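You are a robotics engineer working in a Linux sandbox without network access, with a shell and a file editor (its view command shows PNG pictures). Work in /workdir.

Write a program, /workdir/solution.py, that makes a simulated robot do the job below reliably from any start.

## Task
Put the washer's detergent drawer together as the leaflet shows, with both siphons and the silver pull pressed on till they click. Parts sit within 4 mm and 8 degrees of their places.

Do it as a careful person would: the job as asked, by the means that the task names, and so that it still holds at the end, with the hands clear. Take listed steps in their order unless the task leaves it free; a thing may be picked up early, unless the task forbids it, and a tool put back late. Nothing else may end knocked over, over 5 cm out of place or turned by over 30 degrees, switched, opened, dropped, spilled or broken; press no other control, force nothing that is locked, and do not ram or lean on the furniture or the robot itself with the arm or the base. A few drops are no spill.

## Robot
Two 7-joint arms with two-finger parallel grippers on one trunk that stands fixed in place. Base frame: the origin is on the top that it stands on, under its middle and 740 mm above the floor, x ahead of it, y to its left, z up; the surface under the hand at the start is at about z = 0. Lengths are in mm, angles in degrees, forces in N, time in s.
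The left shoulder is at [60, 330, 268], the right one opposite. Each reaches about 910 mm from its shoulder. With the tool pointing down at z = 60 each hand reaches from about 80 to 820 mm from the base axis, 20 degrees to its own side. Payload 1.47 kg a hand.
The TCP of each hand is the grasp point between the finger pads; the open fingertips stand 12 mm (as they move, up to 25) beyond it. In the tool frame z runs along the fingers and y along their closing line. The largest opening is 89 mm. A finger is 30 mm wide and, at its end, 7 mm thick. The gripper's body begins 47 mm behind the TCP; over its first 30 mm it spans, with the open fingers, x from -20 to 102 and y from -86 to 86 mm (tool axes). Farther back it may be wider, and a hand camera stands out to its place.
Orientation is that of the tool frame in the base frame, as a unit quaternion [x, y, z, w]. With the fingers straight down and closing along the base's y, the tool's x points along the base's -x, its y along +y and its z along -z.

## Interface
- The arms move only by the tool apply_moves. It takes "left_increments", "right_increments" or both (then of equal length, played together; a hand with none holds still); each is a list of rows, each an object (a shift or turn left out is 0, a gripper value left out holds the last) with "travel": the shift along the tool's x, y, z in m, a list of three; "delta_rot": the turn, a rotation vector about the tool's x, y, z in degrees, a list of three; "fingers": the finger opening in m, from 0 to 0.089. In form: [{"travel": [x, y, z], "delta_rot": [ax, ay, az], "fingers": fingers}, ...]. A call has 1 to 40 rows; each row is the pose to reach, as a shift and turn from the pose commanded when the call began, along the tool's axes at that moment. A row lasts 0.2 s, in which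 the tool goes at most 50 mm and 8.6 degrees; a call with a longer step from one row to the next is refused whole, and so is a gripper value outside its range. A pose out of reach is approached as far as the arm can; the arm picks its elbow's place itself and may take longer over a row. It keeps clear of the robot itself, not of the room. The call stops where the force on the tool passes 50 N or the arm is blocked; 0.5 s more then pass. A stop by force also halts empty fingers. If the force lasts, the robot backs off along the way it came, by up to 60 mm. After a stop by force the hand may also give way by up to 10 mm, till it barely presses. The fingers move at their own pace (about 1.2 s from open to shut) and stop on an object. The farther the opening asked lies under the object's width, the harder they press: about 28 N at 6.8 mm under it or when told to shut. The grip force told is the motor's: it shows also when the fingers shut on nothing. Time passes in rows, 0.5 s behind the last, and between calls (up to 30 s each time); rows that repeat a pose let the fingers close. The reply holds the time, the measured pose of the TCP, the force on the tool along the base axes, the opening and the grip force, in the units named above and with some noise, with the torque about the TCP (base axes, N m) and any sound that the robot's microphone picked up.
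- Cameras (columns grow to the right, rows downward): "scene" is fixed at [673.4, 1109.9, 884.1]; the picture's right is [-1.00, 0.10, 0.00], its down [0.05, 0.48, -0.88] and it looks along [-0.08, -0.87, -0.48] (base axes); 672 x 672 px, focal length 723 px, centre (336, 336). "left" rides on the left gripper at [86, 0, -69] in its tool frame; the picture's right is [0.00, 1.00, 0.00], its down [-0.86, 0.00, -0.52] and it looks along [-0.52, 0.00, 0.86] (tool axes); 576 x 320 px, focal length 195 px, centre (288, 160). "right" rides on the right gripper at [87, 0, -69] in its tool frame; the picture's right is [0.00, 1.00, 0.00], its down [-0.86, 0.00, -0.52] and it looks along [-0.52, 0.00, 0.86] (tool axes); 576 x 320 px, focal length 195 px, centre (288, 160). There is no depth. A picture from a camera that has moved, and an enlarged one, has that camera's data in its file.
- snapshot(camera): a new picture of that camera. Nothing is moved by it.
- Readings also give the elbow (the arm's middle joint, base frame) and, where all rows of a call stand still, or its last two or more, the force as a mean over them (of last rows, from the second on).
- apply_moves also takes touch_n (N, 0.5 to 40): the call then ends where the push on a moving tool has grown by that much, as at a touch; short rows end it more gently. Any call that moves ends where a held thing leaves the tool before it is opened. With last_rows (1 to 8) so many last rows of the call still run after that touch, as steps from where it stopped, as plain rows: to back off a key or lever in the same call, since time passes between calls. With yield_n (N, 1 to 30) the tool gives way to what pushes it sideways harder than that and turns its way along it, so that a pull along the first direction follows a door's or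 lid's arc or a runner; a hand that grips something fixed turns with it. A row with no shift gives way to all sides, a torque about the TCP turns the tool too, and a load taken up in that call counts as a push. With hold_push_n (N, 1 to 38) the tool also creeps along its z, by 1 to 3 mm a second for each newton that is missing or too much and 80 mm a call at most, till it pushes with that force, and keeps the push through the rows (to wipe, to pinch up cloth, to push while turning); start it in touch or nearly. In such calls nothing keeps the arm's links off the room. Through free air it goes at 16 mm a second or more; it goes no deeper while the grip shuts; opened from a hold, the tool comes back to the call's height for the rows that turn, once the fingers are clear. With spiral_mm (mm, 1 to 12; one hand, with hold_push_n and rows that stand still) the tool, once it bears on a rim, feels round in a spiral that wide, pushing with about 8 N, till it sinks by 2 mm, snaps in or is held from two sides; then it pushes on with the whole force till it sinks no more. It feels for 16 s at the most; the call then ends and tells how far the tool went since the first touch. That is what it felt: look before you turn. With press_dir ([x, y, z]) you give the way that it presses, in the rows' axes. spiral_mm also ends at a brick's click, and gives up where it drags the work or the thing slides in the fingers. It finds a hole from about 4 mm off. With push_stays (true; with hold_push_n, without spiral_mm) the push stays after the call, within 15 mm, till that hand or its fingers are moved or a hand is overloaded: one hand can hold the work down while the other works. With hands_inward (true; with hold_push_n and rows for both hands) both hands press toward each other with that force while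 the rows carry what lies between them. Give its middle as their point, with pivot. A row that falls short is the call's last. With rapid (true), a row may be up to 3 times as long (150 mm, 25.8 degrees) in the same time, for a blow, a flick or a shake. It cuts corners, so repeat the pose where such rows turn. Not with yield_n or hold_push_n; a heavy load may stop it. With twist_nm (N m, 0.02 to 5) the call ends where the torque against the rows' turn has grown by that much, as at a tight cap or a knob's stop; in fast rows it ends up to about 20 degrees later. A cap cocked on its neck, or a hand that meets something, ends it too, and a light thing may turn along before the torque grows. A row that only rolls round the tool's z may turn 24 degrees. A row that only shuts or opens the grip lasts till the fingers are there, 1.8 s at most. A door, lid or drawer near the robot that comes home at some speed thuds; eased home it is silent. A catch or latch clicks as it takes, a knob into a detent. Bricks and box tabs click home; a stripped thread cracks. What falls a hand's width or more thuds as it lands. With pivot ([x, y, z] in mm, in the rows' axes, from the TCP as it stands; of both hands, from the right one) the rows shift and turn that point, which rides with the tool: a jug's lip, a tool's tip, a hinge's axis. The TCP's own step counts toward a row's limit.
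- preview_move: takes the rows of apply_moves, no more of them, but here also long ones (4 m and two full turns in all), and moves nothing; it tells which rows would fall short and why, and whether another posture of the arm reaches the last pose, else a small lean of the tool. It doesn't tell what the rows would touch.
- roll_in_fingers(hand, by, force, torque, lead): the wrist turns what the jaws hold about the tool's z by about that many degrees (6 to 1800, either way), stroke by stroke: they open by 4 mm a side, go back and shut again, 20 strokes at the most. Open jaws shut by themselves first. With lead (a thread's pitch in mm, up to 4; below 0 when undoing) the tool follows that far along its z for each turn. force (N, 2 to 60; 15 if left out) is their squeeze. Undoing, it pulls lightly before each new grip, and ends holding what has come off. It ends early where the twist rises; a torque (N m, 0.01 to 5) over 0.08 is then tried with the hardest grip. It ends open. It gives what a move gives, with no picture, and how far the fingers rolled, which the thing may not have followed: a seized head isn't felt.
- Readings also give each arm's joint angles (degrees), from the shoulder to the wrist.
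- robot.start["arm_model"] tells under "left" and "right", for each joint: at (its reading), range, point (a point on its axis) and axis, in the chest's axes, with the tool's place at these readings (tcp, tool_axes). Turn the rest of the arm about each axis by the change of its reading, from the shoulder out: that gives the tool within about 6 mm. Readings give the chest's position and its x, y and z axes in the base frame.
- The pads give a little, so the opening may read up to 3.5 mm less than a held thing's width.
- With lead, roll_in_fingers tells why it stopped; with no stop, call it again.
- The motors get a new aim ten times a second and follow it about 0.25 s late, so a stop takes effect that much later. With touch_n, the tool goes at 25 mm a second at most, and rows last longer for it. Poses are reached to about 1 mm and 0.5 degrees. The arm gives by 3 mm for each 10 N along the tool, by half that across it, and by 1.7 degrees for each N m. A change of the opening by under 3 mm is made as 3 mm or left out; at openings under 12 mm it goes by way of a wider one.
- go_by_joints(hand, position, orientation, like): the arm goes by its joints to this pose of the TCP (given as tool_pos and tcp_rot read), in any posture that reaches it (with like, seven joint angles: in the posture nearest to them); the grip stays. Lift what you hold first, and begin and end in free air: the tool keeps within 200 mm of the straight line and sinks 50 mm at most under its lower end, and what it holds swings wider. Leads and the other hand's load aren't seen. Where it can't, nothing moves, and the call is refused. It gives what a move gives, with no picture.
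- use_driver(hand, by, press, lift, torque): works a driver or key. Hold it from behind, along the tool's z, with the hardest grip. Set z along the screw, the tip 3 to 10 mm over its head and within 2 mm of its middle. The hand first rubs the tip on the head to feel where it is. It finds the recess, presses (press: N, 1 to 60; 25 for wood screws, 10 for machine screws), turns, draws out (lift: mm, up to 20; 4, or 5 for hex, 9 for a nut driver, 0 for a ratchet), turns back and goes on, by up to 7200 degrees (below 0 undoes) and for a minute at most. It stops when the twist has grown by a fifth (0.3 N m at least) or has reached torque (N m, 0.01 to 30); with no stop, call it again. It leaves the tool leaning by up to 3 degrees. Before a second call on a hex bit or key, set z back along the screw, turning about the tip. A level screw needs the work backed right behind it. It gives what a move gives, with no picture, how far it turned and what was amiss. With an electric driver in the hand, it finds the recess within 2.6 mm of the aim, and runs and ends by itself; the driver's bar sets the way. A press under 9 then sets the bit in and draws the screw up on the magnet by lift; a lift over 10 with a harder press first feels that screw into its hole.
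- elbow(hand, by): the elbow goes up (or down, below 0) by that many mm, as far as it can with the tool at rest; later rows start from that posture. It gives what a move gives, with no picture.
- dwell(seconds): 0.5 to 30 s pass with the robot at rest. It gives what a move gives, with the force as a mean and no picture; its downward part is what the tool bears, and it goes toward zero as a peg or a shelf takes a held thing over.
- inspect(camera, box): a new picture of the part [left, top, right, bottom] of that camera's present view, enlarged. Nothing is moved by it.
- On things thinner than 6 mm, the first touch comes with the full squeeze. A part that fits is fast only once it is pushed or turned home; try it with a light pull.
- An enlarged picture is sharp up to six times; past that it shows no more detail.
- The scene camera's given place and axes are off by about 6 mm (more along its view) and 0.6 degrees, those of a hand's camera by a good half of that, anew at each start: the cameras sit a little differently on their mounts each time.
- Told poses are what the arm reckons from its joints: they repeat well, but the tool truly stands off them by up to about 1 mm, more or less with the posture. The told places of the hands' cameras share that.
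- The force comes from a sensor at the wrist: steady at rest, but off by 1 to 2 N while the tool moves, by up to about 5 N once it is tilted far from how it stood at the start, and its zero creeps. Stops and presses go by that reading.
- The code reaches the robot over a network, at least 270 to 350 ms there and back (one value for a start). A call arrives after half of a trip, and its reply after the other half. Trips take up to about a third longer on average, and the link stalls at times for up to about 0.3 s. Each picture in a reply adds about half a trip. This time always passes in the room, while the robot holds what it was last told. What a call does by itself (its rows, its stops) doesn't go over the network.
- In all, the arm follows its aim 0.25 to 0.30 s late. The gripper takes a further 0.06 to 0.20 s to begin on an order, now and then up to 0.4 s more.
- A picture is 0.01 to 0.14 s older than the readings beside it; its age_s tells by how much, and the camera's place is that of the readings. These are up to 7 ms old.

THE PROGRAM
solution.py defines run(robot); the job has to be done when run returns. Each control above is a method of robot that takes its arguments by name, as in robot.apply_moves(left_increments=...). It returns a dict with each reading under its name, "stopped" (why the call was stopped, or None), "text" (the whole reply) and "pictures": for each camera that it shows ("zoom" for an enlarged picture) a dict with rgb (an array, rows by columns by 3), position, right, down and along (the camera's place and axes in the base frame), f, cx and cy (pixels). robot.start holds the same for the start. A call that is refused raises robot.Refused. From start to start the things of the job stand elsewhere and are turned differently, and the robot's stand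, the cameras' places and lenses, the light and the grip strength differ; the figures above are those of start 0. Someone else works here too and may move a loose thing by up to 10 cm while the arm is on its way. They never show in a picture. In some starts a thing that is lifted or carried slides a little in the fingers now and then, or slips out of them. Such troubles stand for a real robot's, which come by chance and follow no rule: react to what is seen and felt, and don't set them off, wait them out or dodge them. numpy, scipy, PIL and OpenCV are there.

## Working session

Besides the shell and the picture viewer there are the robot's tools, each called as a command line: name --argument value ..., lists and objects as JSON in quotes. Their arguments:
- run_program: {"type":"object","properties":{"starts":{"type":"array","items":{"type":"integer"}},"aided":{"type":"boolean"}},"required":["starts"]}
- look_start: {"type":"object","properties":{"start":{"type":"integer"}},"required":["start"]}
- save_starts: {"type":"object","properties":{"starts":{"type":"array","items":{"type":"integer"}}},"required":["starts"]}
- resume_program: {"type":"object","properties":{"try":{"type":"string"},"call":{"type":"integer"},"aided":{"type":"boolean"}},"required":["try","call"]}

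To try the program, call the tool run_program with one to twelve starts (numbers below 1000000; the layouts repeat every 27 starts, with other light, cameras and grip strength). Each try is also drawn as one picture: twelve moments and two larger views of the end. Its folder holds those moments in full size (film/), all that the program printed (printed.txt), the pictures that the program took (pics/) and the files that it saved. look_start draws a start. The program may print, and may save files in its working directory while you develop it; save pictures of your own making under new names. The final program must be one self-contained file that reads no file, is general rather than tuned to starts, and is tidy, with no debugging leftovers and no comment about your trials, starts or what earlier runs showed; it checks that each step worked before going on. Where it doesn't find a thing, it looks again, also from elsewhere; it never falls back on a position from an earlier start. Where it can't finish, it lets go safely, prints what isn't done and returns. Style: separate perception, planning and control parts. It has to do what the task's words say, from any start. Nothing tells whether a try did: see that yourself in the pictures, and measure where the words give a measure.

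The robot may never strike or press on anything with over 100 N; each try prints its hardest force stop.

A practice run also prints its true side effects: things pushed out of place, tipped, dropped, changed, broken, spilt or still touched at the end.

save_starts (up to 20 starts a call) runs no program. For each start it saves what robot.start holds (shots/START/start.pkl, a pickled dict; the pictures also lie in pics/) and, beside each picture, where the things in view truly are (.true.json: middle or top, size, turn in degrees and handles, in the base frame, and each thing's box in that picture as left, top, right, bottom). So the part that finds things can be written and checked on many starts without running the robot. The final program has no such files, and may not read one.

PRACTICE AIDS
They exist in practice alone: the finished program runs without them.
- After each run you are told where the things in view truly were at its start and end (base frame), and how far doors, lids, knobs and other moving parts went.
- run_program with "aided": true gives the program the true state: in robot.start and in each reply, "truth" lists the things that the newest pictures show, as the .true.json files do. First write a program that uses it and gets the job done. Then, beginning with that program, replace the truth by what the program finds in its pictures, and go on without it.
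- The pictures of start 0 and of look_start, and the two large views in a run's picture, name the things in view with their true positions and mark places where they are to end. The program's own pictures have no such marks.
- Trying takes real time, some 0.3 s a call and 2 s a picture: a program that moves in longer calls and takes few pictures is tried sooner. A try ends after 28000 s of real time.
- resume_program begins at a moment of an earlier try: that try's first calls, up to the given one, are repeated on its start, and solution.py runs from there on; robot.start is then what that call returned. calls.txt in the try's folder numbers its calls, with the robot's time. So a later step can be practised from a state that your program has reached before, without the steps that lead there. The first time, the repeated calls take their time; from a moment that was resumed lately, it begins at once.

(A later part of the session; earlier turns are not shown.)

```bash
cd /workdir && cat src/vision.py
```

```text
# ======================================================================================================================
# Perception
# ======================================================================================================================
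FAINT_EDGE = 0.04
# How far a guessed pose may be off, in shifts and turns: of a camera's mount, of a part, of a thing flat on the table.
MOUNT_PLAY = (5, 5, 5, 0.5, 0.5, 0.5)
LOOSE = (8, 8, 8, 12, 12, 12)
FLAT = (8, 8, 0.3, 0.1, 0.1, 5)
# Hue, its spread, and the saturations at which a colour begins and is full.
HUES = {"pink": (20, 20, 0.08, 0.2), "purple": (68, 18, 0.1, 0.25), "blue": (138, 22, 0.15, 0.3),
        "teal": (190, 16, 0.15, 0.3), "green": (232, 16, 0.15, 0.35), "yellow": (277, 9, 0.25, 0.5),
        "orange": (298, 12, 0.45, 0.75), "wood": (300, 20, 0.08, 0.18)}
COLOURLESS = {"white", "silver", "dark"}


def _ramp(value, zero, one):
    return np.clip((value - zero) / (one - zero), 0, 1)


class View:
    """A picture from a hand's camera, whose told place is corrected by that hand's `mount`."""

    def __init__(self, picture, hand):
        self.hand, self.tool = hand, hand.tool
        self.gripper = Thing("gripper", gripper_shape(round(hand.width)), "dark", pose=hand.tool)
        self.loads = [replace(hand.part)] if hand.part else []
        self.f, self.centre = picture["f"], np.array([picture["cx"], picture["cy"]]) - 0.5
        axes = np.array([picture["right"], picture["down"], picture["along"]]).T
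        self.told = pose(picture["position"], Rotation.from_matrix(axes).as_matrix())
        self.rgb, self.size = picture["rgb"], np.array(picture["rgb"].shape[1::-1])
        self._masked_with = self._clear = None

    @property
    def camera(self):
        return self.told @ self.hand.mount

    def project(self, points):
        q = apply(inverse(self.camera), points)
        return self.centre + self.f * q[..., :2] / np.maximum(q[..., 2:], 8)

    def grain(self, point):
        """The size of a pixel at this point."""
        return max(apply(inverse(self.camera), point)[2], 40) / self.f

    def silhouette(self, solids, at, margin):
        mask = np.zeros(self.size[::-1], np.uint8)
        for solid in solids:
            corners = np.clip(self.project(apply(at, solid.skin(400.0))), -9000, 9000)
            hull = cv2.convexHull(corners.round().astype(np.int32))
            cv2.fillConvexPoly(mask, hull, 1)
            cv2.polylines(mask, [hull], True, 1, 1 + 2 * int(margin))
        return mask > 0

    def drawing(self, thing):
        """Where the thing's edges run in the picture."""
        mask = np.zeros(self.size[::-1], np.uint8)
        points, tangents, *_ = thing.shape.visible_edges(apply(inverse(thing.pose), self.camera[:3, 3]))
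        ends = self.project(apply(thing.pose, points[:, None] + 0.6 * thing.shape.step * np.stack([tangents, -tangents], 1)))
        return cv2.polylines(mask, np.clip(ends, -9000, 9000).round().astype(np.int32), False, 1, 1 + int(self.f / 150)) > 0

    @property
    def clear(self):
        """Where the gripper doesn't cover the picture."""
        if self._masked_with is not self.hand.mount:
            covered = self.silhouette(self.gripper.shape.solids, self.tool, 2 + self.f / 100)
            self._masked_with, self._clear = self.hand.mount, ~covered
        return self._clear

    def tones(self):
        return np.log(cv2.GaussianBlur(self.rgb.astype(np.float32), (0, 0), 0.8) + 20)

    def chroma(self):
        """Red and blue against green."""
        return self.tones[..., ::2] - self.tones[..., 1:2]

    def likeness(self, colour):
        """How well each pixel has a colour, from 0 to 1."""
        red, blue = cv2.split(self.chroma() - self.hand.white)
        saturation, hue = cv2.cartToPolar(red, blue, angleInDegrees=True)
        if colour in HUES:
            middle, spread, faint, full = HUES[colour]
            return _ramp(np.abs((hue - middle + 180) % 360 - 180), 1.5 * spread, spread) * _ramp(saturation, faint, full)
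        light = self.tones[..., 1] - np.percentile(self.tones[::4, ::4, 1], 60)
        if colour == "dark":
            return _ramp(light, 0.35, -0.1) * _ramp(saturation, 0.45, 0.2)
        return _ramp(saturation, 0.28, 0.14) * _ramp(light, -0.6, 0.3)

    def grain_lines(self):
        """Each pixel's edge as a vector of twice its angle, so that clutter cancels out in a blur."""
        gx, gy = (cv2.Sobel(self.tones, cv2.CV_32F, *order, scale=1 / 8) for order in ((1, 0), (0, 1)))
        xx, yy, xy = (cv2.transform(a * b, np.ones((1, 3))) for a, b in ((gx, gx), (gy, gy), (gx, gy)))
        return np.dstack([xx - yy, 2 * xy]) / (xx + yy + (2 * FAINT_EDGE) ** 2)[..., None]

    def shows(self, points):
        """Which points lie in the picture and clear of the gripper; at the fingers they may be in front of it."""
        pixels, local = self.project(points), apply(inverse(self.tool), points)
        x, y = np.clip(pixels.round(), 0, self.size - 1).astype(int).T
        clear = self.clear[y, x]
        doubtful = ~clear & (np.abs(local) < (70, 100, 75)).all(axis=1)
        if doubtful.any():
            eye = apply(inverse(self.tool), self.camera[:3, 3])
            clear[doubtful] = ~self.gripper.shape.pierced(eye, local[doubtful] + 1.5 * (X + Z))
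            clear[doubtful] &= ~self.gripper.shape.pierced(eye, local[doubtful] - 1.5 * (X + Z))
        return clear & ((pixels > 2) & (pixels < self.size - 3)).all(axis=1)


def _sample(image, pixels):
    return cv2.remap(image, pixels.astype(np.float32), None, cv2.INTER_LINEAR, borderMode=cv2.BORDER_REPLICATE)


@dataclass
class Match:
    """Points on a thing's edges, the picture's normals to them, and how far off and how plain the picture's edges are."""
    view: View
    points: np.ndarray
    normals: np.ndarray
    offsets: np.ndarray
    strengths: np.ndarray
    outline: np.ndarray


def match_edges(view, shape, at, reach, others):
    """Looks for the picture's edges within about `reach` mm of those that the shape would show at this pose."""
    eye = view.camera[:3, 3]
    points, tangents, outward, outline, index = shape.visible_edges(apply(inverse(at), eye))
    keep = view.shows(apply(at, points))
    for other in (*others, *view.loads):
        if keep.any() and other.shape is not shape:
            local = inverse(other.pose)
            keep[keep] = ~other.shape.pierced(apply(local, eye), apply(local @ at, points[keep]))
    if not keep.any():
        return None
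    points, tangents, outward = apply(at, points[keep]), tangents[keep] @ at[:3, :3].T, outward[keep] @ at[:3, :3].T
    pixels = view.project(points)
    along = unit(view.project(points + 0.1 * tangents) - pixels)
    normals = along[:, ::-1] * (1, -1)
    normals *= np.sign(((view.project(points + 0.1 * outward) - pixels) * normals).sum(1))[:, None]
    sigma = max(reach / view.grain(points.mean(axis=0)), 1.0)
    steps = np.arange(-int(2.5 * sigma + 3), int(2.5 * sigma + 3) + 1)
    lines = pixels[:, None] + steps[:, None] * normals[:, None]
    profiles = sum(_sample(view.tones, lines + k * along[:, None]) for k in (-2.5, 0, 2.5)) / 3
    change, steps = (profiles[:, 2:] - profiles[:, :-2]) / 2, steps[1:-1]
    slope = np.linalg.norm(change, axis=2)
    if shape.pale:
        faces = shape.edges[index[keep], 6:12].reshape(-1, 2, 3) @ at[:3, :3].T
        brighter = ((view.project(points - 0.1 * faces.sum(axis=1) * (1, 1, 0)) - pixels) * normals).sum(1)
        slope *= change.sum(axis=2) * (brighter * (faces[..., 2].max(axis=1) > 0.95))[:, None] >= 0
    peaks = np.zeros_like(slope)
    peaks[:, 1:-1] = slope[:, 1:-1] * ((slope[:, 1:-1] >= slope[:, 2:]) & (slope[:, 1:-1] > slope[:, :-2]))
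    plain = peaks ** 2 / (peaks ** 2 + FAINT_EDGE ** 2)
    best = np.clip((np.sqrt(plain * peaks / (peaks + 0.2)) * np.exp(-0.5 * (steps / sigma) ** 2)).argmax(axis=1), 1, len(steps) - 2)
    rows = np.arange(len(best))
    a, b, c = (slope[rows, best + k] for k in (-1, 0, 1))
    offsets = steps[best] + np.clip(0.5 * (a - c) / np.minimum(a - 2 * b + c, -1e-6), -1, 1)
    return Match(view, points, normals, offsets, plain[rows, best], outline[keep])


def _jacobians(match, pivot):
    """How the edge points move along their normals (in pixels) with a twist of the thing, and of the camera."""
    camera = match.view.camera
    q = apply(inverse(camera), match.points)
    n = match.normals
    g = np.c_[n, -(n * q[:, :2]).sum(1) / q[:, 2]] * match.view.f / q[:, 2:]
    world = g @ camera[:3, :3].T
    return np.c_[world, np.radians(cross(match.points - pivot, world))], -np.c_[g, np.radians(cross(q, g))]


def _solve(jacobian, offsets, weights, noise, stiffness, pull):
    """The step that best explains the offsets, with little heed to those far off, against a Gaussian prior."""
    step = np.zeros(len(pull))
    for _ in range(5):
        heed = weights / (1 + ((offsets - jacobian @ step) / noise) ** 2) ** 2 / noise ** 2
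        step = np.linalg.solve(jacobian.T @ (jacobian * heed[:, None]) + stiffness,
                               jacobian.T @ (heed * offsets) + stiffness @ pull)
    return step


def fit(shape, guess, views, play, reaches, others=(), axes=np.eye(3), hands=(), trust=np.inf):
    """Moves a shape from a guessed pose onto the pictures' edges, and corrects the mounts of `hands` along with it.

    `play` tells how far the guess may be off, in shifts and turns along `axes`. A picture counts as no more than
    `trust` separate measurements.
    """
    at, centre = guess, pose(shape.middle)
    frame = np.kron(np.eye(2), axes)
    stiffness = np.diag(np.r_[np.zeros(6), np.tile(1 / np.array(MOUNT_PLAY) ** 2, len(hands))])
    stiffness[:6, :6] = frame @ np.diag(1 / np.array(play, float) ** 2) @ frame.T
    for reach in reaches:
        matches = [m for m in (match_edges(view, shape, at, reach, others) for view in views) if m]
        if not matches:
            break
        pivot, rows, noise = apply(at, shape.middle), [], []
        for m in matches:
            by_thing, by_camera = _jacobians(m, pivot)
            rows.append(np.hstack([by_thing] + [by_camera * (hand is m.view.hand) for hand in hands]))
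            noise.append(np.full(len(by_thing), np.hypot(0.8 * reach / m.view.grain(pivot), 0.7)))
        pull = np.concatenate([twist_between(at @ centre, guess @ centre)]
                              + [twist_between(np.eye(4), inverse(hand.mount)) for hand in hands])
        weights = np.concatenate([m.strengths * min(0.3, trust / (m.strengths.sum() + 1)) for m in matches])
        step = _solve(np.vstack(rows), np.concatenate([m.offsets for m in matches]), weights, np.concatenate(noise),
                      stiffness, pull)
        at = nudged(at @ centre, step[:6]) @ inverse(centre)
        for hand, twist in zip(hands, step[6:].reshape(-1, 6)):
            hand.mount = hand.mount @ nudged(np.eye(4), twist)
    return at


def support(shape, at, views, others=(), reach=0.5):
    """The share of the shape's edges in view that the pictures bear out, and how many samples were in view."""
    hits, weights = 0.0, 0.0
    for view in views:
        m = match_edges(view, shape, at, reach, others)
        if m:
            sigma = np.hypot(reach / view.grain(m.points.mean(axis=0)), 0.6)
            weight = np.where(m.outline, 1.0, 0.5)
            hits += (weight * m.strengths * np.exp(-0.5 * (m.offsets / sigma) ** 2)).sum()
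            weights += weight.sum()
    return hits / (weights + 5), weights


class Probe:
    """Scores many poses of a thing at once, by blurred maps of the pictures' edges and of the thing's colour."""

    def __init__(self, thing, views, others):
        self.thing, self.views, self.maps = thing, views, {}
        shape = thing.shape
        seen = np.zeros(len(shape.edges))
        for rest, (a, b) in itertools.product(thing.rests, ((0, 0.1), (1, 0.3), (-1, -0.3), (0.3, -1), (-0.3, 1))):
            seen[shape.visible_edges(shape.middle + 900 * rest.T @ (0.7 * a, 0.7 * b, 1))[4]] += 1
        rng = np.random.default_rng(0)
        e = shape.edges[np.argsort(rng.random(len(seen)) ** (1 / (seen + 1e-6)))[-int(70 + shape.radius):]]
        tangents, n1, n2, self.sides = e[:, 3:6], e[:, 6:9], e[:, 9:12], e[:, 13].astype(np.float32)
        points = e[:, :3] + 0.7 * e[:, 12:13] * (n1 + n2) * (self.sides == 0)[:, None]
        bulge = ((shape.skin @ unit(n1 + n2).T).max(axis=0) - (points * unit(n1 + n2)).sum(1))
        self.on_hull = ((bulge < 4) | (self.sides != 0)).astype(np.float32)
        self.limbs = (e[:, 12] * self.sides).astype(np.float32)
        self.points = np.c_[points, np.ones(len(e))].T.astype(np.float32)
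        self.lines = np.c_[cross(points, tangents), tangents].T.astype(np.float32)
        self.faces = [np.c_[n, -(n * points).sum(1)].T.astype(np.float32) for n in (n1, n2, cross(n1 + n2, tangents))]
        body = shape.skin[rng.choice(len(shape.skin), 24)]
        self.body = np.c_[shape.middle + 0.9 * (body - shape.middle), np.ones(24)].T.astype(np.float32)
        self.layers = [self._layers(view, others) for view in views]

    def _layers(self, view, others):
        """Maps of the edges and the colour that no known thing accounts for, and of where the thing could show."""
        free, edges, colour = view.clear.copy(), view.grain_lines(), view.likeness(self.thing.colour)
        for other in (*others, *view.loads):
            if other.name == "leaflet" or other in view.loads or other.colour == self.thing.colour == "wood":
                free &= ~view.silhouette(other.shape.solids, other.pose, 1)
            elif other.colour == self.thing.colour or {other.colour, self.thing.colour} <= COLOURLESS:
                colour *= ~view.silhouette(other.shape.solids, other.pose, 1)
            if other.colour != "wood":
                edges *= ~view.drawing(other)[..., None]
        return np.dstack([edges, colour, np.ones(free.shape, np.float32)]) * free[..., None]

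    def _blurred(self, k, sigma):
        """Edge vectors with the colour's gradient; colour with openness; and the maps' shrinkage."""
        sigma = 1.3 ** round(np.log(max(sigma, 1.0)) / np.log(1.3))
        if (k, sigma) not in self.maps:
            shrink = 2 ** int(np.clip(np.log2(sigma / 1.5), 0, 4))
            small = cv2.resize(self.layers[k], None, fx=1 / shrink, fy=1 / shrink, interpolation=cv2.INTER_AREA)
            small = cv2.GaussianBlur(small, (0, 0), sigma / shrink)
            lines = small[..., :2] * max(1.0, 0.7 * sigma)
            lines /= np.maximum(np.linalg.norm(lines, axis=2, keepdims=True), 1)
            colour = small[..., 2] / np.maximum(small[..., 3], 0.05)
            slope = [-2.5 * sigma / shrink * g * small[..., 3] for g in np.gradient(colour)[::-1]]
            self.maps[k, sigma] = np.dstack([lines] + slope).astype(np.float32), small[..., 2:].copy(), shrink
        return self.maps[k, sigma]

    def _pixels(self, view, q, shrink):
        scale = view.f / shrink / np.maximum(q[:, 2], 30)
        cx, cy = ((view.centre + 0.5) / shrink - 0.5).tolist()
        return q[:, 0] * scale + cx, q[:, 1] * scale + cy, scale

    def _view_sums(self, k, poses, blur):
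        view = self.views[k]
        local = (inverse(view.camera) @ poses)[:, :3].astype(np.float32)
        rot, shift = local[..., :3], local[..., 3]
        lines, colours, shrink = self._blurred(k, blur * view.f / max(np.median(shift[:, 2]), 60))
        x, y, scale = self._pixels(view, (local.reshape(-1, 4) @ self.points).reshape(len(poses), 3, -1), shrink)
        skew = cross(shift[:, None], rot.transpose(0, 2, 1)).transpose(0, 2, 1)
        nx, ny = (np.c_[rot[:, i], skew[:, i]] @ self.lines for i in (0, 1))
        norm = 1 / (np.hypot(nx, ny) + 1e-3)
        nx, ny = nx * norm, ny * norm
        eye = np.c_[-np.einsum("nij,ni->nj", rot, shift), np.ones(len(poses), np.float32)]
        f1, f2, outward = (eye @ face for face in self.faces)
        limb = self.sides != 0
        x, y = x + nx * self.limbs * scale, y + ny * self.limbs * scale
        found = cv2.remap(lines, x, y, cv2.INTER_LINEAR)
        free = cv2.remap(colours, x, y, cv2.INTER_LINEAR)[..., 1]
        shown, rim = limb | (f1 > 0) | (f2 > 0), (limb | (f1 * f2 < 0)) * self.on_hull
        agree = (found[..., 0] * (nx * nx - ny * ny) + found[..., 1] * 2 * nx * ny) * shown
        contrast = (found[..., 2] * nx + found[..., 3] * ny) * np.where(limb, self.sides, np.sign(outward)) * rim
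        x, y, _ = self._pixels(view, (local.reshape(-1, 4) @ self.body).reshape(len(poses), 3, -1), shrink)
        fill = cv2.remap(colours, x, y, cv2.INTER_LINEAR)
        return np.array([[a.mean(axis=1) for a in sums] for sums in (
            (agree, contrast, fill[..., 0]), (free * shown + 0.07, free * rim + 0.03, fill[..., 1] + 0.1))])

    def scores(self, poses, blur):
        sums = np.zeros((2, 3, len(poses)))
        middles = poses[:, :3, :3] @ self.thing.shape.middle + poses[:, :3, 3]
        for k, view in enumerate(self.views):
            beyond = (np.abs(view.project(middles) - view.size / 2) - view.size / 2).max(axis=1)
            shown = np.flatnonzero(beyond < 0.5 * self.thing.shape.radius * view.f / 300)
            for rows in np.array_split(shown, len(shown) // 1500 + 1) if len(shown) else ():
                sums[..., rows] += self._view_sums(k, poses[rows], blur)
        heed = (0.8, 0.1, 0.1) if self.thing.colour in ("silver", "dark") else (0.45, 0.3, 0.25)
        doubt = np.array([[0.3], [0.12], [0.5]]) * max(1, len(self.views) / 5)
        sunk = np.maximum(-3 - (poses[:, 2].astype(np.float32) @ self.points).min(axis=1), 0)
        return heed @ (sums[0] / (sums[1] + doubt)) - sunk / 80

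    def tint(self, at):
        """How much of the thing's colour shows where the upper half of it would be."""
        points = apply(at, self.body[:3].T)
        points = points[points[:, 2] >= np.median(points[:, 2])]
        sums = sum(_sample(layers, view.project(points)[None])[0, view.shows(points), 2:].sum(axis=0)
                   for view, layers in zip(self.views, self.layers))
        return sums[0] / (sums[1] + 1)

    def interest(self, points):
        """How much of the thing's colour, with edges to it, shows around each point."""
        total, seen = np.zeros(len(points)), np.full(len(points), 0.5)
        for view, layers in zip(self.views, self.layers):
            near = cv2.dilate(layers[..., 2].copy(), np.ones((3, 3), np.uint8))
            marks = np.dstack([np.hypot(layers[..., 0], layers[..., 1]) * near, layers[..., 3]])
            pixels = view.project(points)
            inside = view.shows(points)
            if inside.any():
                size = 3 + int(1.6 * self.thing.shape.radius / view.grain(points[inside].mean(axis=0)))
                x, y = pixels[inside].astype(int).T
                marks = cv2.blur(marks, (size, size))[y, x]
                total[inside] += marks[:, 0]
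                seen[inside] += marks[:, 1]
        return total / seen

    def climb(self, poses, blur, freedoms):
        """One step uphill for each pose, in those of its shifts and turns that are free."""
        middle, rows = self.thing.shape.middle, np.arange(len(poses))
        stride = 0.6 * blur * np.repeat([1, np.degrees(1.4 / self.thing.shape.radius)], 3)

        def moved(steps):
            twists = steps * stride
            out = np.repeat(poses[:, None], steps.shape[1], axis=1)
            spins = Rotation.from_rotvec(twists[..., 3:].reshape(-1, 3), degrees=True).as_matrix()
            out[..., :3, :3] = spins.reshape(len(poses), -1, 3, 3) @ out[..., :3, :3]
            out[..., :3, 3] += twists[..., :3] + (poses[:, None, :3, :3] - out[..., :3, :3]) @ middle
            return out, self.scores(out.reshape(-1, 4, 4), blur).reshape(len(poses), -1)

        axes = np.eye(6)[list(freedoms)]
        near, near_scores = moved(np.tile(np.vstack([axes, -axes]), (len(poses), 1, 1)))
        uphill = unit((near_scores[:, :len(axes)] - near_scores[:, len(axes):]) @ axes)
        far, far_scores = moved(uphill[:, None] * np.array([0, 0.5, 1.2, 2.2])[:, None])
        scores = np.c_[near_scores, far_scores]
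        best = scores.argmax(axis=1)
        return np.concatenate([near, far], axis=1)[rows, best], scores[rows, best]


def _distinct(thing, poses, scores, apart, count):
    """The best poses that differ from each other in place or turn."""
    order = np.argsort(-scores)[:4000]
    poses, kept = poses[order], []
    middles = poses[:, :3, :3] @ thing.shape.middle + poses[:, :3, 3]
    while len(poses) and len(kept) < count:
        kept.append(poses[0])
        axis, roll = poses[:, :3, 2] @ poses[0, :3, 2], poses[:, :3, 0] @ poses[0, :3, 0]
        roll = roll if thing.twins == 1 else np.abs(roll) if thing.twins == 2 else axis
        other = (np.linalg.norm(middles - middles[0], axis=1) > apart) | (np.minimum(axis, roll) < 0.92)
        poses, middles = poses[other], middles[other]
    return np.array(kept)


def _laid(thing, at, floors):
    """The pose eased into the nearest way of lying, on each of the floors."""
    rot = thing.eased(at)
    level = pose(apply(at, thing.shape.middle) - rot @ thing.shape.middle, rot)
    lowest = apply(level, thing.shape.skin)[:, 2].min()
    return [shifted(level, (floor - lowest) * Z) for floor in floors if abs(floor - lowest) < 7]


def _off_support(points, known):
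    """How deep the points reach into the table or a board, or how far they float from everything, beyond a small error."""
    floor = np.zeros(len(points))
    for board in (t for t in known if t.colour == "wood"):
        floor[(np.abs(apply(inverse(board.pose), points)[:, :2]) < board.shape.high[:2] - 4).all(axis=1)] = BOARD_TOP
    height = (points[:, 2] - floor).min()
    if height < 4:
        return max(-height - 2.5, 0)
    return max(min([height] + [t.shape.distance(apply(inverse(t.pose), points)).min() for t in known]) - 4, 0)


def search(thing, views, centres, radius, known, floors=(5,), hints=()):
    """The pose of a thing within `radius` of one of the `centres` that the pictures bear out best, and its support."""
    shape, loose = thing.shape, isinstance(thing, Part)
    probe = Probe(thing, views, known)
    blur = float(np.clip(shape.radius / 7, 4, 14))
    centres = np.atleast_2d(centres)[:, :2]
    spans = [np.arange(along.min() - radius, along.max() + radius + 1, 1.4 * blur) for along in centres.T]
    cells = np.stack(np.meshgrid(*spans, floors), -1).reshape(-1, 3)
    cells = cells[np.linalg.norm(cells[:, None, :2] - centres, axis=2).min(axis=1) <= radius]
    cells[:, 0] = np.maximum(cells[:, 0], 100)  # in front of the robot
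    interest = probe.interest(cells + shape.middle[2] * Z)
    cells = cells[np.argsort(-interest)[:min(2500, max(1, (interest >= 0.4 * interest.max()).sum()))]]
    starts = []
    for rest in thing.rests:
        sweep = 360 / thing.twins if abs(rest[2, 2]) > 0.99 else 360
        lift = ((shape.middle - shape.skin) @ rest[2]).max()
        for yaw in np.arange(0, sweep, np.degrees(1.4 * blur / shape.radius)):
            poses = np.tile(pose(rot=turn(Z, yaw) @ rest), (len(cells), 1, 1))
            poses[:, :3, 3] = cells + lift * Z - poses[0, :3, :3] @ shape.middle
            starts.append(poses)
    starts = np.concatenate(starts)
    poses = _distinct(thing, starts, probe.scores(starts, blur), 2.2 * blur, 48)
    for shrink, count in ((1, 48), (0.7, 32), (0.5, 20), (0.35, 14), (0.22, 10 if loose else 5)):
        for _ in range(3):
            poses, scores = probe.climb(poses, shrink * blur, range(6) if loose else (0, 1, 5))
        poses = _distinct(thing, poses, scores + 0.7 * probe.scores(poses, blur), blur, count)

    def tried(guess, reaches):
        at = fit(shape, guess, views, LOOSE if loose else FLAT, reaches, known)
        share, count = support(shape, at, views, known)
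        rank = (share + probe.scores(at[None], 1.5)[0]) * (count + 1) ** 0.1
        if not loose:
            return rank, at, share
        # Most parts stand upright, and one that is in its seat shows less of itself.
        likely = 0.12 * (at[2, 2] > 0.98) + 0.35 * (carried and thing.engaged(at))
        doubt = _off_support(apply(at, shape.skin), known) / 20 + (thing.colour in HUES) * max(0.4 - probe.tint(at), 0)
        return rank + likely - doubt, at, share - doubt

    if carried := loose and bool(thing.tried):
        hints = [*hints, *(thing.base.pose @ pose(thing.seat + k * thing.lead_in / 4 * Z) for k in range(3))]
    results = sorted((tried(guess, (2, 1.4, 1, 0.7, 0.5)) for guess in [*poses, *hints]), key=lambda r: -r[0])
    if loose:
        best = results[0][1]
        beside = [shifted(best, side * axis * shape.radius / 13) for side in SIDES for axis in best[:3, :3].T]
        results += [tried(guess, (2, 1.4, 1, 0.7, 0.5)) for guess in beside]
        results += [tried(guess, (1, 0.7, 0.5, 0.4)) for r in results[:3] for guess in _laid(thing, r[1], (0, BOARD_TOP))]
    DEBUG[:] = sorted(results, key=lambda r: -r[0])  # dev
    return max(results, key=lambda r: r[0])[1:]
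DEBUG = []  # dev
```

```bash
cd /workdir && cat src/scene.py
```

```text
class Scene:
    """What is known of where the things are."""

    def __init__(self):
        self.shell, (self.leaflet, *self.boards), self.parts = drawer()

    def known(self, *but):
        """The things that have been found and aren't in a hand."""
        things = self.leaflet, *self.boards, self.shell, *(part for part in self.parts if not part.held)
        return [thing for thing in things if thing.pose is not None and thing not in but]

    def put(self, thing, at):
        """Notes a thing's pose; what is fitted to it goes along, and so does what lies on a board that was moved."""
        moved = thing in self.boards and thing.pose is not None and gap(thing.pose, at)[0] > 15
        for part in (part for part in self.known() if part in self.parts):
            local = moved and apply(inverse(thing.pose), part.middle)
            if (part.fitted and part.base is thing) or (moved and (np.abs(local) < thing.shape.high)[:2].all()):
                self.put(part, at @ inverse(thing.pose) @ part.pose)
        thing.pose = at


def refit(shape, guess, view, play, others, axes=np.eye(3), reach=2):
    """A pose that is known to within `reach` as one more picture corrects it, and its support."""
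    reaches = [r for r in (6, 6, 4, 3, 2, 2, 1.4, 1, 0.7, 0.5, 0.4) if r <= reach]
    at = fit(shape, guess, [view], play, reaches, others, axes, trust=30)
    return at, support(shape, at, [view], others, 0.4)[0]


def fit_held(part, view, hold, others):
    """How the part sits in the fingers, where it can have sunk or, if that doesn't fit, slid and swung; with its support."""
    tool = view.tool
    pads, guess, down = tool @ pose((0, 0, fingertip(10) - 6)), tool @ inverse(hold), -unit(tool[2, :3] * (1, 0, 1))
    sinkings = [(pose(by * down), (1, 1, 1, 0.7, 1.2, 0.7), by / 150) for by in (0, 3, 6, 9)]
    slidings = [(pose((x, 0, z), turn(Y, swing)), (3, 1, 3, 0.7, 5, 0.7), 0.12 + np.linalg.norm([x, z, swing / 2]) / 200)
                for x, z, swing in itertools.product((0, -4, 4, -9, 9), (0, -4, 4, 9), (0, -10, 10))]
    results = []
    for changes in (sinkings, slidings):
        for change, play, doubt in changes:
            at, share = refit(part.shape, pads @ change @ inverse(pads) @ guess, view, play, others, tool[:3, :3])
            results.append((share - doubt, inverse(at) @ tool, share))
        _, hold, share = max(results, key=lambda result: result[0])
        if share > 0.55:
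            break
    return hold, share


def right_way_up(flap, at, views):
    """The pose of a flap, or that pose end over end, whichever has the three ribs near its top."""
    heights = np.arange(42.5, 51.5, 0.25)

    def ribs(at, view):
        face = 2.2 * np.sign(apply(inverse(at), view.camera[:3, 3])[1])
        points = apply(at, [(x, face, z) for z in heights for x in range(-9, 10, 3)])
        tones = _sample(view.tones, view.project(points).reshape(len(heights), -1, 2)).mean(axis=(1, 2))
        waves = (np.gradient(tones) * np.exp(2j * np.pi * heights / 3)).reshape(3, -1).sum(axis=1)
        return max((waves * np.exp(-1j * np.angle(waves.sum()))).real.min(), 0) * view.shows(points).all()

    over = at @ pose(2 * flap.middle, turn(Y, 180))
    log("ribs", [[ribs(way, view) for view in views] for way in (at, over)])  # dev
    return max((at, over), key=lambda way: sum(ribs(way, view) for view in views))
```

```bash
cd /workdir && cat src/kin.py src/room.py
```

```text
# ======================================================================================================================
# Planning
# ======================================================================================================================
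def _spin(axis, angles):
    """Rotation matrices about the y (1) or z (2) axis for an array of angles in radians."""
    i, j = (axis + 1) % 3, (axis + 2) % 3
    out = np.zeros(np.shape(angles) + (3, 3))
    out[..., axis, axis] = 1
    out[..., i, i] = out[..., j, j] = np.cos(angles)
    out[..., j, i] = np.sin(angles)
    out[..., i, j] = -out[..., j, i]
    return out


class Arm:
    """Kinematics of one arm, whose joints turn about z, y, z, y, z, y, z when it stands straight up."""
    BALL_RADII = np.array([80, 80, 85, 65, 62, 60, 60, 68, 60, 52, 58, 58])

    def __init__(self, model, chest):
        points, axes = np.array(model["point"] + [model["tcp"]]), unit(model["axis"])
        tool = np.array(model["tool_axes"]).T
        for j, reading in enumerate(model["at"]):
            undo = turn(axes[j], -reading)
            points[j + 1:] = (points[j + 1:] - points[j]) @ undo.T + points[j]
            axes[j + 1:], tool = axes[j + 1:] @ undo.T, undo @ tool
        self.signs, self.tool = np.round(axes.sum(axis=1)), np.round(tool)
        self.shoulder = points[0] + chest
        self.upper, self.fore, self.hand = points[3] - points[0], points[4] - points[3], points[7] - points[4]
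        self.limits = np.array(model["range"]).T

    def forward(self, postures):
        """Tool poses and the centres of the balls that wrap the links, for an array of postures."""
        q = np.radians(postures) * self.signs
        r3 = _spin(2, q[..., 0]) @ _spin(1, q[..., 1]) @ _spin(2, q[..., 2])
        r4 = r3 @ _spin(1, q[..., 3])
        r6 = r4 @ _spin(2, q[..., 4]) @ _spin(1, q[..., 5])
        elbow = self.shoulder + r3 @ self.upper
        wrist = elbow + r4 @ self.fore
        tools = np.tile(np.eye(4), q.shape[:-1] + (1, 1))
        tools[..., :3, :3], tools[..., :3, 3] = r6 @ _spin(2, q[..., 6]) @ self.tool, wrist + r6 @ self.hand
        balls = [self.shoulder + (elbow - self.shoulder) * s for s in (0.3, 0.65, 1)]
        balls += [wrist - r4[..., 2] * back for back in (280, 210, 140, 70, 0)]
        balls += [tools[..., :3, 3] - tools[..., :3, 2] * back for back in (260, 205, 140, 85)]
        return tools, np.stack(balls, axis=-2)

    def stops(self, start, end):
        """Postures on the way from one to another, so close together that the robot takes the direct way between them."""
        path = np.linspace(start, end, 21)
        tcp = self.forward(path)[0][:, :3, 3]
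        bow = np.linalg.norm(tcp - np.linspace(tcp[0], tcp[-1], 21), axis=1).max()
        if bow < 110 and tcp[:, 2].min() > tcp[[0, -1], 2].min() - 30 and np.abs(end - start).max() < 160:
            return [end]
        # With the upper arm upright two joints are in line, and the posture that the robot picks is uncertain.
        middle = path[max(range(6, 15), key=lambda k: min(abs(path[k, 1]), 15) - abs(k - 10))]
        return self.stops(start, middle) + self.stops(middle, end)

    def housing(self, postures):
        """Points on the shoulder's housing, which stands out to the inner side."""
        q = np.radians(postures) * self.signs
        ring = _spin(1, np.radians(np.arange(0, 360, 30))) @ (47 * X)
        points = np.vstack([ring + (0, y * self.signs[0], z) for y in (45, 70, 90, 110, 128) for z in (0, 60, 120)])
        return self.shoulder + points @ (_spin(2, q[..., 0]) @ _spin(1, q[..., 1])).swapaxes(-1, -2)

    def inverse(self, tool, spare=6.0):
        """All postures (sampled over the last joint) that reach a tool pose and keep `spare` off the joints' ends."""
        q7 = np.radians(np.arange(-174, 175, 3.0))
        r6 = tool[:3, :3] @ self.tool.T @ _spin(2, -q7)
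        wrist = tool[:3, 3] - self.shoulder - r6 @ self.hand
        a, b = np.linalg.norm(self.upper), np.linalg.norm(self.fore)
        found = []
        with np.errstate(invalid="ignore"):
            bend = np.arccos(((wrist ** 2).sum(1) - a * a - b * b) / (2 * a * b))
            q4 = bend + np.arctan2(*self.upper[::2]) - np.arctan2(*self.fore[::2])
            w4 = _spin(1, -q4) @ self.upper + self.fore
            w6 = np.einsum("nji,nj->ni", r6, wrist)
            for branch, flip in itertools.product((-1, 1), repeat=2):
                q6 = branch * np.arccos(w4[:, 2] / np.hypot(w6[:, 0], w6[:, 2])) - np.arctan2(w6[:, 0], w6[:, 2])
                u = np.einsum("nij,nj->ni", _spin(1, q6), w6)
                q5 = np.arctan2(0, w4[:, 0]) - np.arctan2(u[:, 1], u[:, 0])
                r3 = r6 @ _spin(1, -q6) @ _spin(2, -q5) @ _spin(1, -q4)
                q1 = np.arctan2(flip * r3[:, 1, 2], flip * r3[:, 0, 2])
                q3 = np.arctan2(flip * r3[:, 2, 1], -flip * r3[:, 2, 0])
                found.append(np.c_[q1, flip * np.arccos(r3[:, 2, 2]), q3, q4, q5, q6, q7])
            q = (np.degrees(np.vstack(found)) * self.signs + 180) % 360 - 180
            return q[((q > self.limits[0] + spare) & (q < self.limits[1] - spare)).all(axis=1)]


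TRAVEL_HEIGHT = 84  # over every part, wherever it may have been put


class Terrain:
    """A height map of things, which are thereby solid down to the table, and copies of it widened by margins."""
    MARGINS = (0, 1, 2, 3, 5, 8, 12, 18, 26)
    CORNER, SIZE = np.array([-150, -800]), np.array([1200, 1600])

    def __init__(self, things):
        top = np.zeros(self.SIZE, np.float32)
        for thing in things:
            for solid in thing.shape.solids:
                self._draw(top, solid, thing.pose)
        self.maps = {0: top}
        for inner, outer in zip(self.MARGINS, self.MARGINS[1:]):
            disc = cv2.getStructuringElement(cv2.MORPH_ELLIPSE, (2 * (outer - inner) + 1,) * 2)
            self.maps[outer] = cv2.dilate(self.maps[inner], disc)

    def _draw(self, top, solid, at):
        cells = self._cells(apply(at, solid.skin(400.0)))
        low, high = np.maximum(np.min(cells, axis=1) - 2, 0), np.minimum(np.max(cells, axis=1) + 3, self.SIZE)
        x, y = np.ogrid[low[0]:high[0], low[1]:high[1]]
        normals, offsets = solid.planes()
        normals = normals @ at[:3, :3].T
        above, below = np.inf, -np.inf
        for normal, offset in zip(normals, offsets + normals @ at[:3, 3]):
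            room = offset - normal[0] * (x + self.CORNER[0]) - normal[1] * (y + self.CORNER[1])
            if normal[2] >= 0:
                above = np.minimum(above, room / (normal[2] + 1e-9))
            else:
                below = np.maximum(below, room / normal[2])
        patch = top[low[0]:high[0], low[1]:high[1]]
        np.maximum(patch, np.where(above > below, above, 0), out=patch)

    def _cells(self, points):
        return tuple(np.clip((points[..., k] - self.CORNER[k] + 0.5).astype(int), 0, self.SIZE[k] - 1) for k in (0, 1))

    def height(self, points, margin=0):
        return self.maps[margin][self._cells(points)]

    def headroom(self, points, margin=0):
        """The least height of the points over what lies within the margin around them."""
        return (points[..., 2] - self.height(points, margin)).min(axis=-1)

    def leeway(self, points):
        """The widest margin that the points keep sideways, or 0 if they touch something."""
        cells, kept = self._cells(points), 0
        for margin in self.MARGINS[1:6]:
            if (points[:, 2] - self.maps[margin][cells]).min() < 1.5:
                break
            kept = margin
        return kept


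class Reach:
    """Where one arm can go among the things, the robot's columns and mast, and the other arm, which is parked."""
    UNDERSIDE = unit([v for v in itertools.product((-1, 0, 1), (-1, 0, 1), (-1, 0)) if any(v)])

    def __init__(self, hand, other, terrain):
        self.hand, self.arm, self.terrain = hand, hand.arm, terrain
        # Till the tall leaflet has been found, the shoulder's housing is kept turned away from the table.
        self.least_turn = -180 if terrain.maps[0].max() > 200 else 20
        columns = [np.r_[h.arm.shoulder[:2], z] for h in (hand, other) for z in (30, 110, 190, 270)]
        columns += [(-20, 0, z) for z in range(30, 700, 80)]
        self.balls = np.vstack([columns, other.arm.forward(other.home)[1]])
        self.radii = np.r_[np.full(len(columns), 70), Arm.BALL_RADII]

    def clearance(self, postures):
        """How far the links of each posture keep from the things and from the rest of the robot."""
        balls, housing = self.arm.forward(postures)[1], self.arm.housing(postures)
        margins = Terrain.MARGINS[::-1]
        shoulder = np.select([self.terrain.headroom(housing, m) > 3 for m in margins], [2 * m - 10 for m in margins], -10)
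        underside = Arm.BALL_RADII[:9, None, None] * self.UNDERSIDE
        underside[:2, :, 2] *= 0.75  # the upper arm is wider than it is thick
        gaps = np.linalg.norm(balls[:, :, None] - self.balls, axis=-1) - Arm.BALL_RADII[:, None] - self.radii
        gaps[:, :5, :4] = np.inf
        links = self.terrain.headroom(balls[:, :9, None] + underside, 18).min(axis=1)
        return np.min([shoulder, links, gaps.min(axis=(1, 2))], axis=0)

    def off_robot(self, points):
        return (np.linalg.norm(points[..., None, :] - self.balls, axis=-1) > self.radii + 5).all()

    def posture(self, tool, near=None):
        """The best free posture for a tool pose, and its cost: with the elbow up, or else close to `near`."""
        q = self.arm.inverse(tool, 10.0 if near is None else 4.0)
        q = q[(q[:, 0] > self.least_turn) & (np.abs(q[:, 2]) < 95) & (q[:, 3] > 12) & (q[:, 3] < 160)]
        if not len(q) or not self.off_robot(apply(tool, hand_skin(FULL_OPENING)[::12])):
            return None, np.inf
        if near is None:
            balls = self.arm.forward(q)[1]
            line, elbow = unit(balls[:, 7] - self.arm.shoulder), balls[:, 2] - self.arm.shoulder
            side = unit(cross(Z, line))
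            swivel = np.degrees(np.arctan2((elbow * side).sum(1), (elbow * cross(line, side)).sum(1)))
            cost = (swivel / 20) ** 2 + (q[:, 2] / 90) ** 2 + (q[:, 4] / 110) ** 2 + np.abs(q - self.hand.joints).sum(axis=1) / 300
            cost += np.clip([np.abs(q[:, 6]) - 140, 35 - q[:, 3], 30 - q[:, 5]], 0, None).sum(axis=0) / 12
        else:
            cost = np.abs(q - near).max(axis=1) / 20
        best = np.argsort(cost)[:30]
        room = self.clearance(q[best])
        cost = np.where((room > 8) & (cost[best] < 5), cost[best] + (near is None) * _ramp(room, 40, 0) * 3, np.inf)
        return (q[best[cost.argmin()]], cost.min()) if np.isfinite(cost.min()) else (None, np.inf)

    def sweep_clear(self, start, end, skin):
        """Whether the arm, and the points that ride with its tool, pass high and free from one posture to another."""
        path = np.linspace(start, end, int(np.abs(end - start).max() / 2) + 2)
        tools, room = self.arm.forward(path)[0], self.clearance(path)
        points = skin @ tools[:, :3, :3].transpose(0, 2, 1) + tools[:, None, :3, 3]
        return (points[..., 2].min() > TRAVEL_HEIGHT and (self.terrain.headroom(points, 26) > 22).all()
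                and (room > min(5, room[0] - 2)).all() and self.off_robot(points[1:, ::8]))

    def route(self, goal, posture, skin, origin=None):
        """The lowest free way to a tool pose, if any: a pose to rise to, and the postures from there to above the goal."""
        here, joints = origin or (self.hand.tool, self.hand.joints)
        for vias in ([], [self.hand.home]):
            for level in TRAVEL_HEIGHT + np.array([3, 12, 25, 50, 90, 140, 200, 260]):
                risen, over = (shifted(t, max(0, level - apply(t, skin)[:, 2].min()) * Z) for t in (here, goal))
                start, strain = self.posture(risen, joints) if risen[2, 3] > here[2, 3] else (joints, 0)
                end, stretch = self.posture(over, posture)
                stops = [start] + vias + [end]
                if np.isfinite(strain + stretch) and all(self.sweep_clear(a, b, skin) for a, b in zip(stops, stops[1:])):
                    return risen, stops[1:]
        return None


def tool_down(heading, pitch=0.0):
    """The tool pointing down with its camera facing `heading`; a pitch tips the fingers the way that it faces."""
    return turn(Z, heading) @ turn(Y, 180 - pitch)


def plan_view(reach, target, distance, earlier, skin, hiding, variety):
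    """A tool pose and posture that show the target from another side than the earlier camera poses did.

    With a `variety` over 0 the camera is to be turned differently as well; below 0 the wrist is spared.
    """
    here, options = reach.hand.tool @ CAMERA, []
    for heading, pitch in itertools.product(range(0, 360, 30), (-30, -15, 0, 15, 30)):
        rot = tool_down(heading, pitch) @ CAMERA[:3, :3]
        for across, down, extra in itertools.product((-0.6, 0, 0.6), (-0.35, 0), (0, 60, 140)):
            sight = rot @ unit([across, down, 1])
            if sight[2] > -0.66:
                continue
            fresh = min([np.linalg.norm(sight - unit(target - c[:3, 3])) + max(variety, 0) * np.linalg.norm(rot - c[:3, :3])
                         for c in earlier], default=-sight[2])
            score = min(fresh, 0.8 + 3 * max(variety, 0)) + min(variety, 0) * np.linalg.norm(rot - here[:3, :3])
            options.append((score - extra / 250 - abs(pitch) / 400, pose(target - (distance + extra) * sight, rot)))
    for _, camera in sorted(options, key=lambda option: -option[0]):
        tool = camera @ inverse(CAMERA)
        points = apply(tool, skin)
        if points[:, 2].min() > TRAVEL_HEIGHT + 3 and reach.terrain.headroom(points, 26) > 30 and not hiding(camera[:3, 3]):
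            posture, cost = reach.posture(tool)
            if cost < 4:
                yield tool, posture
```

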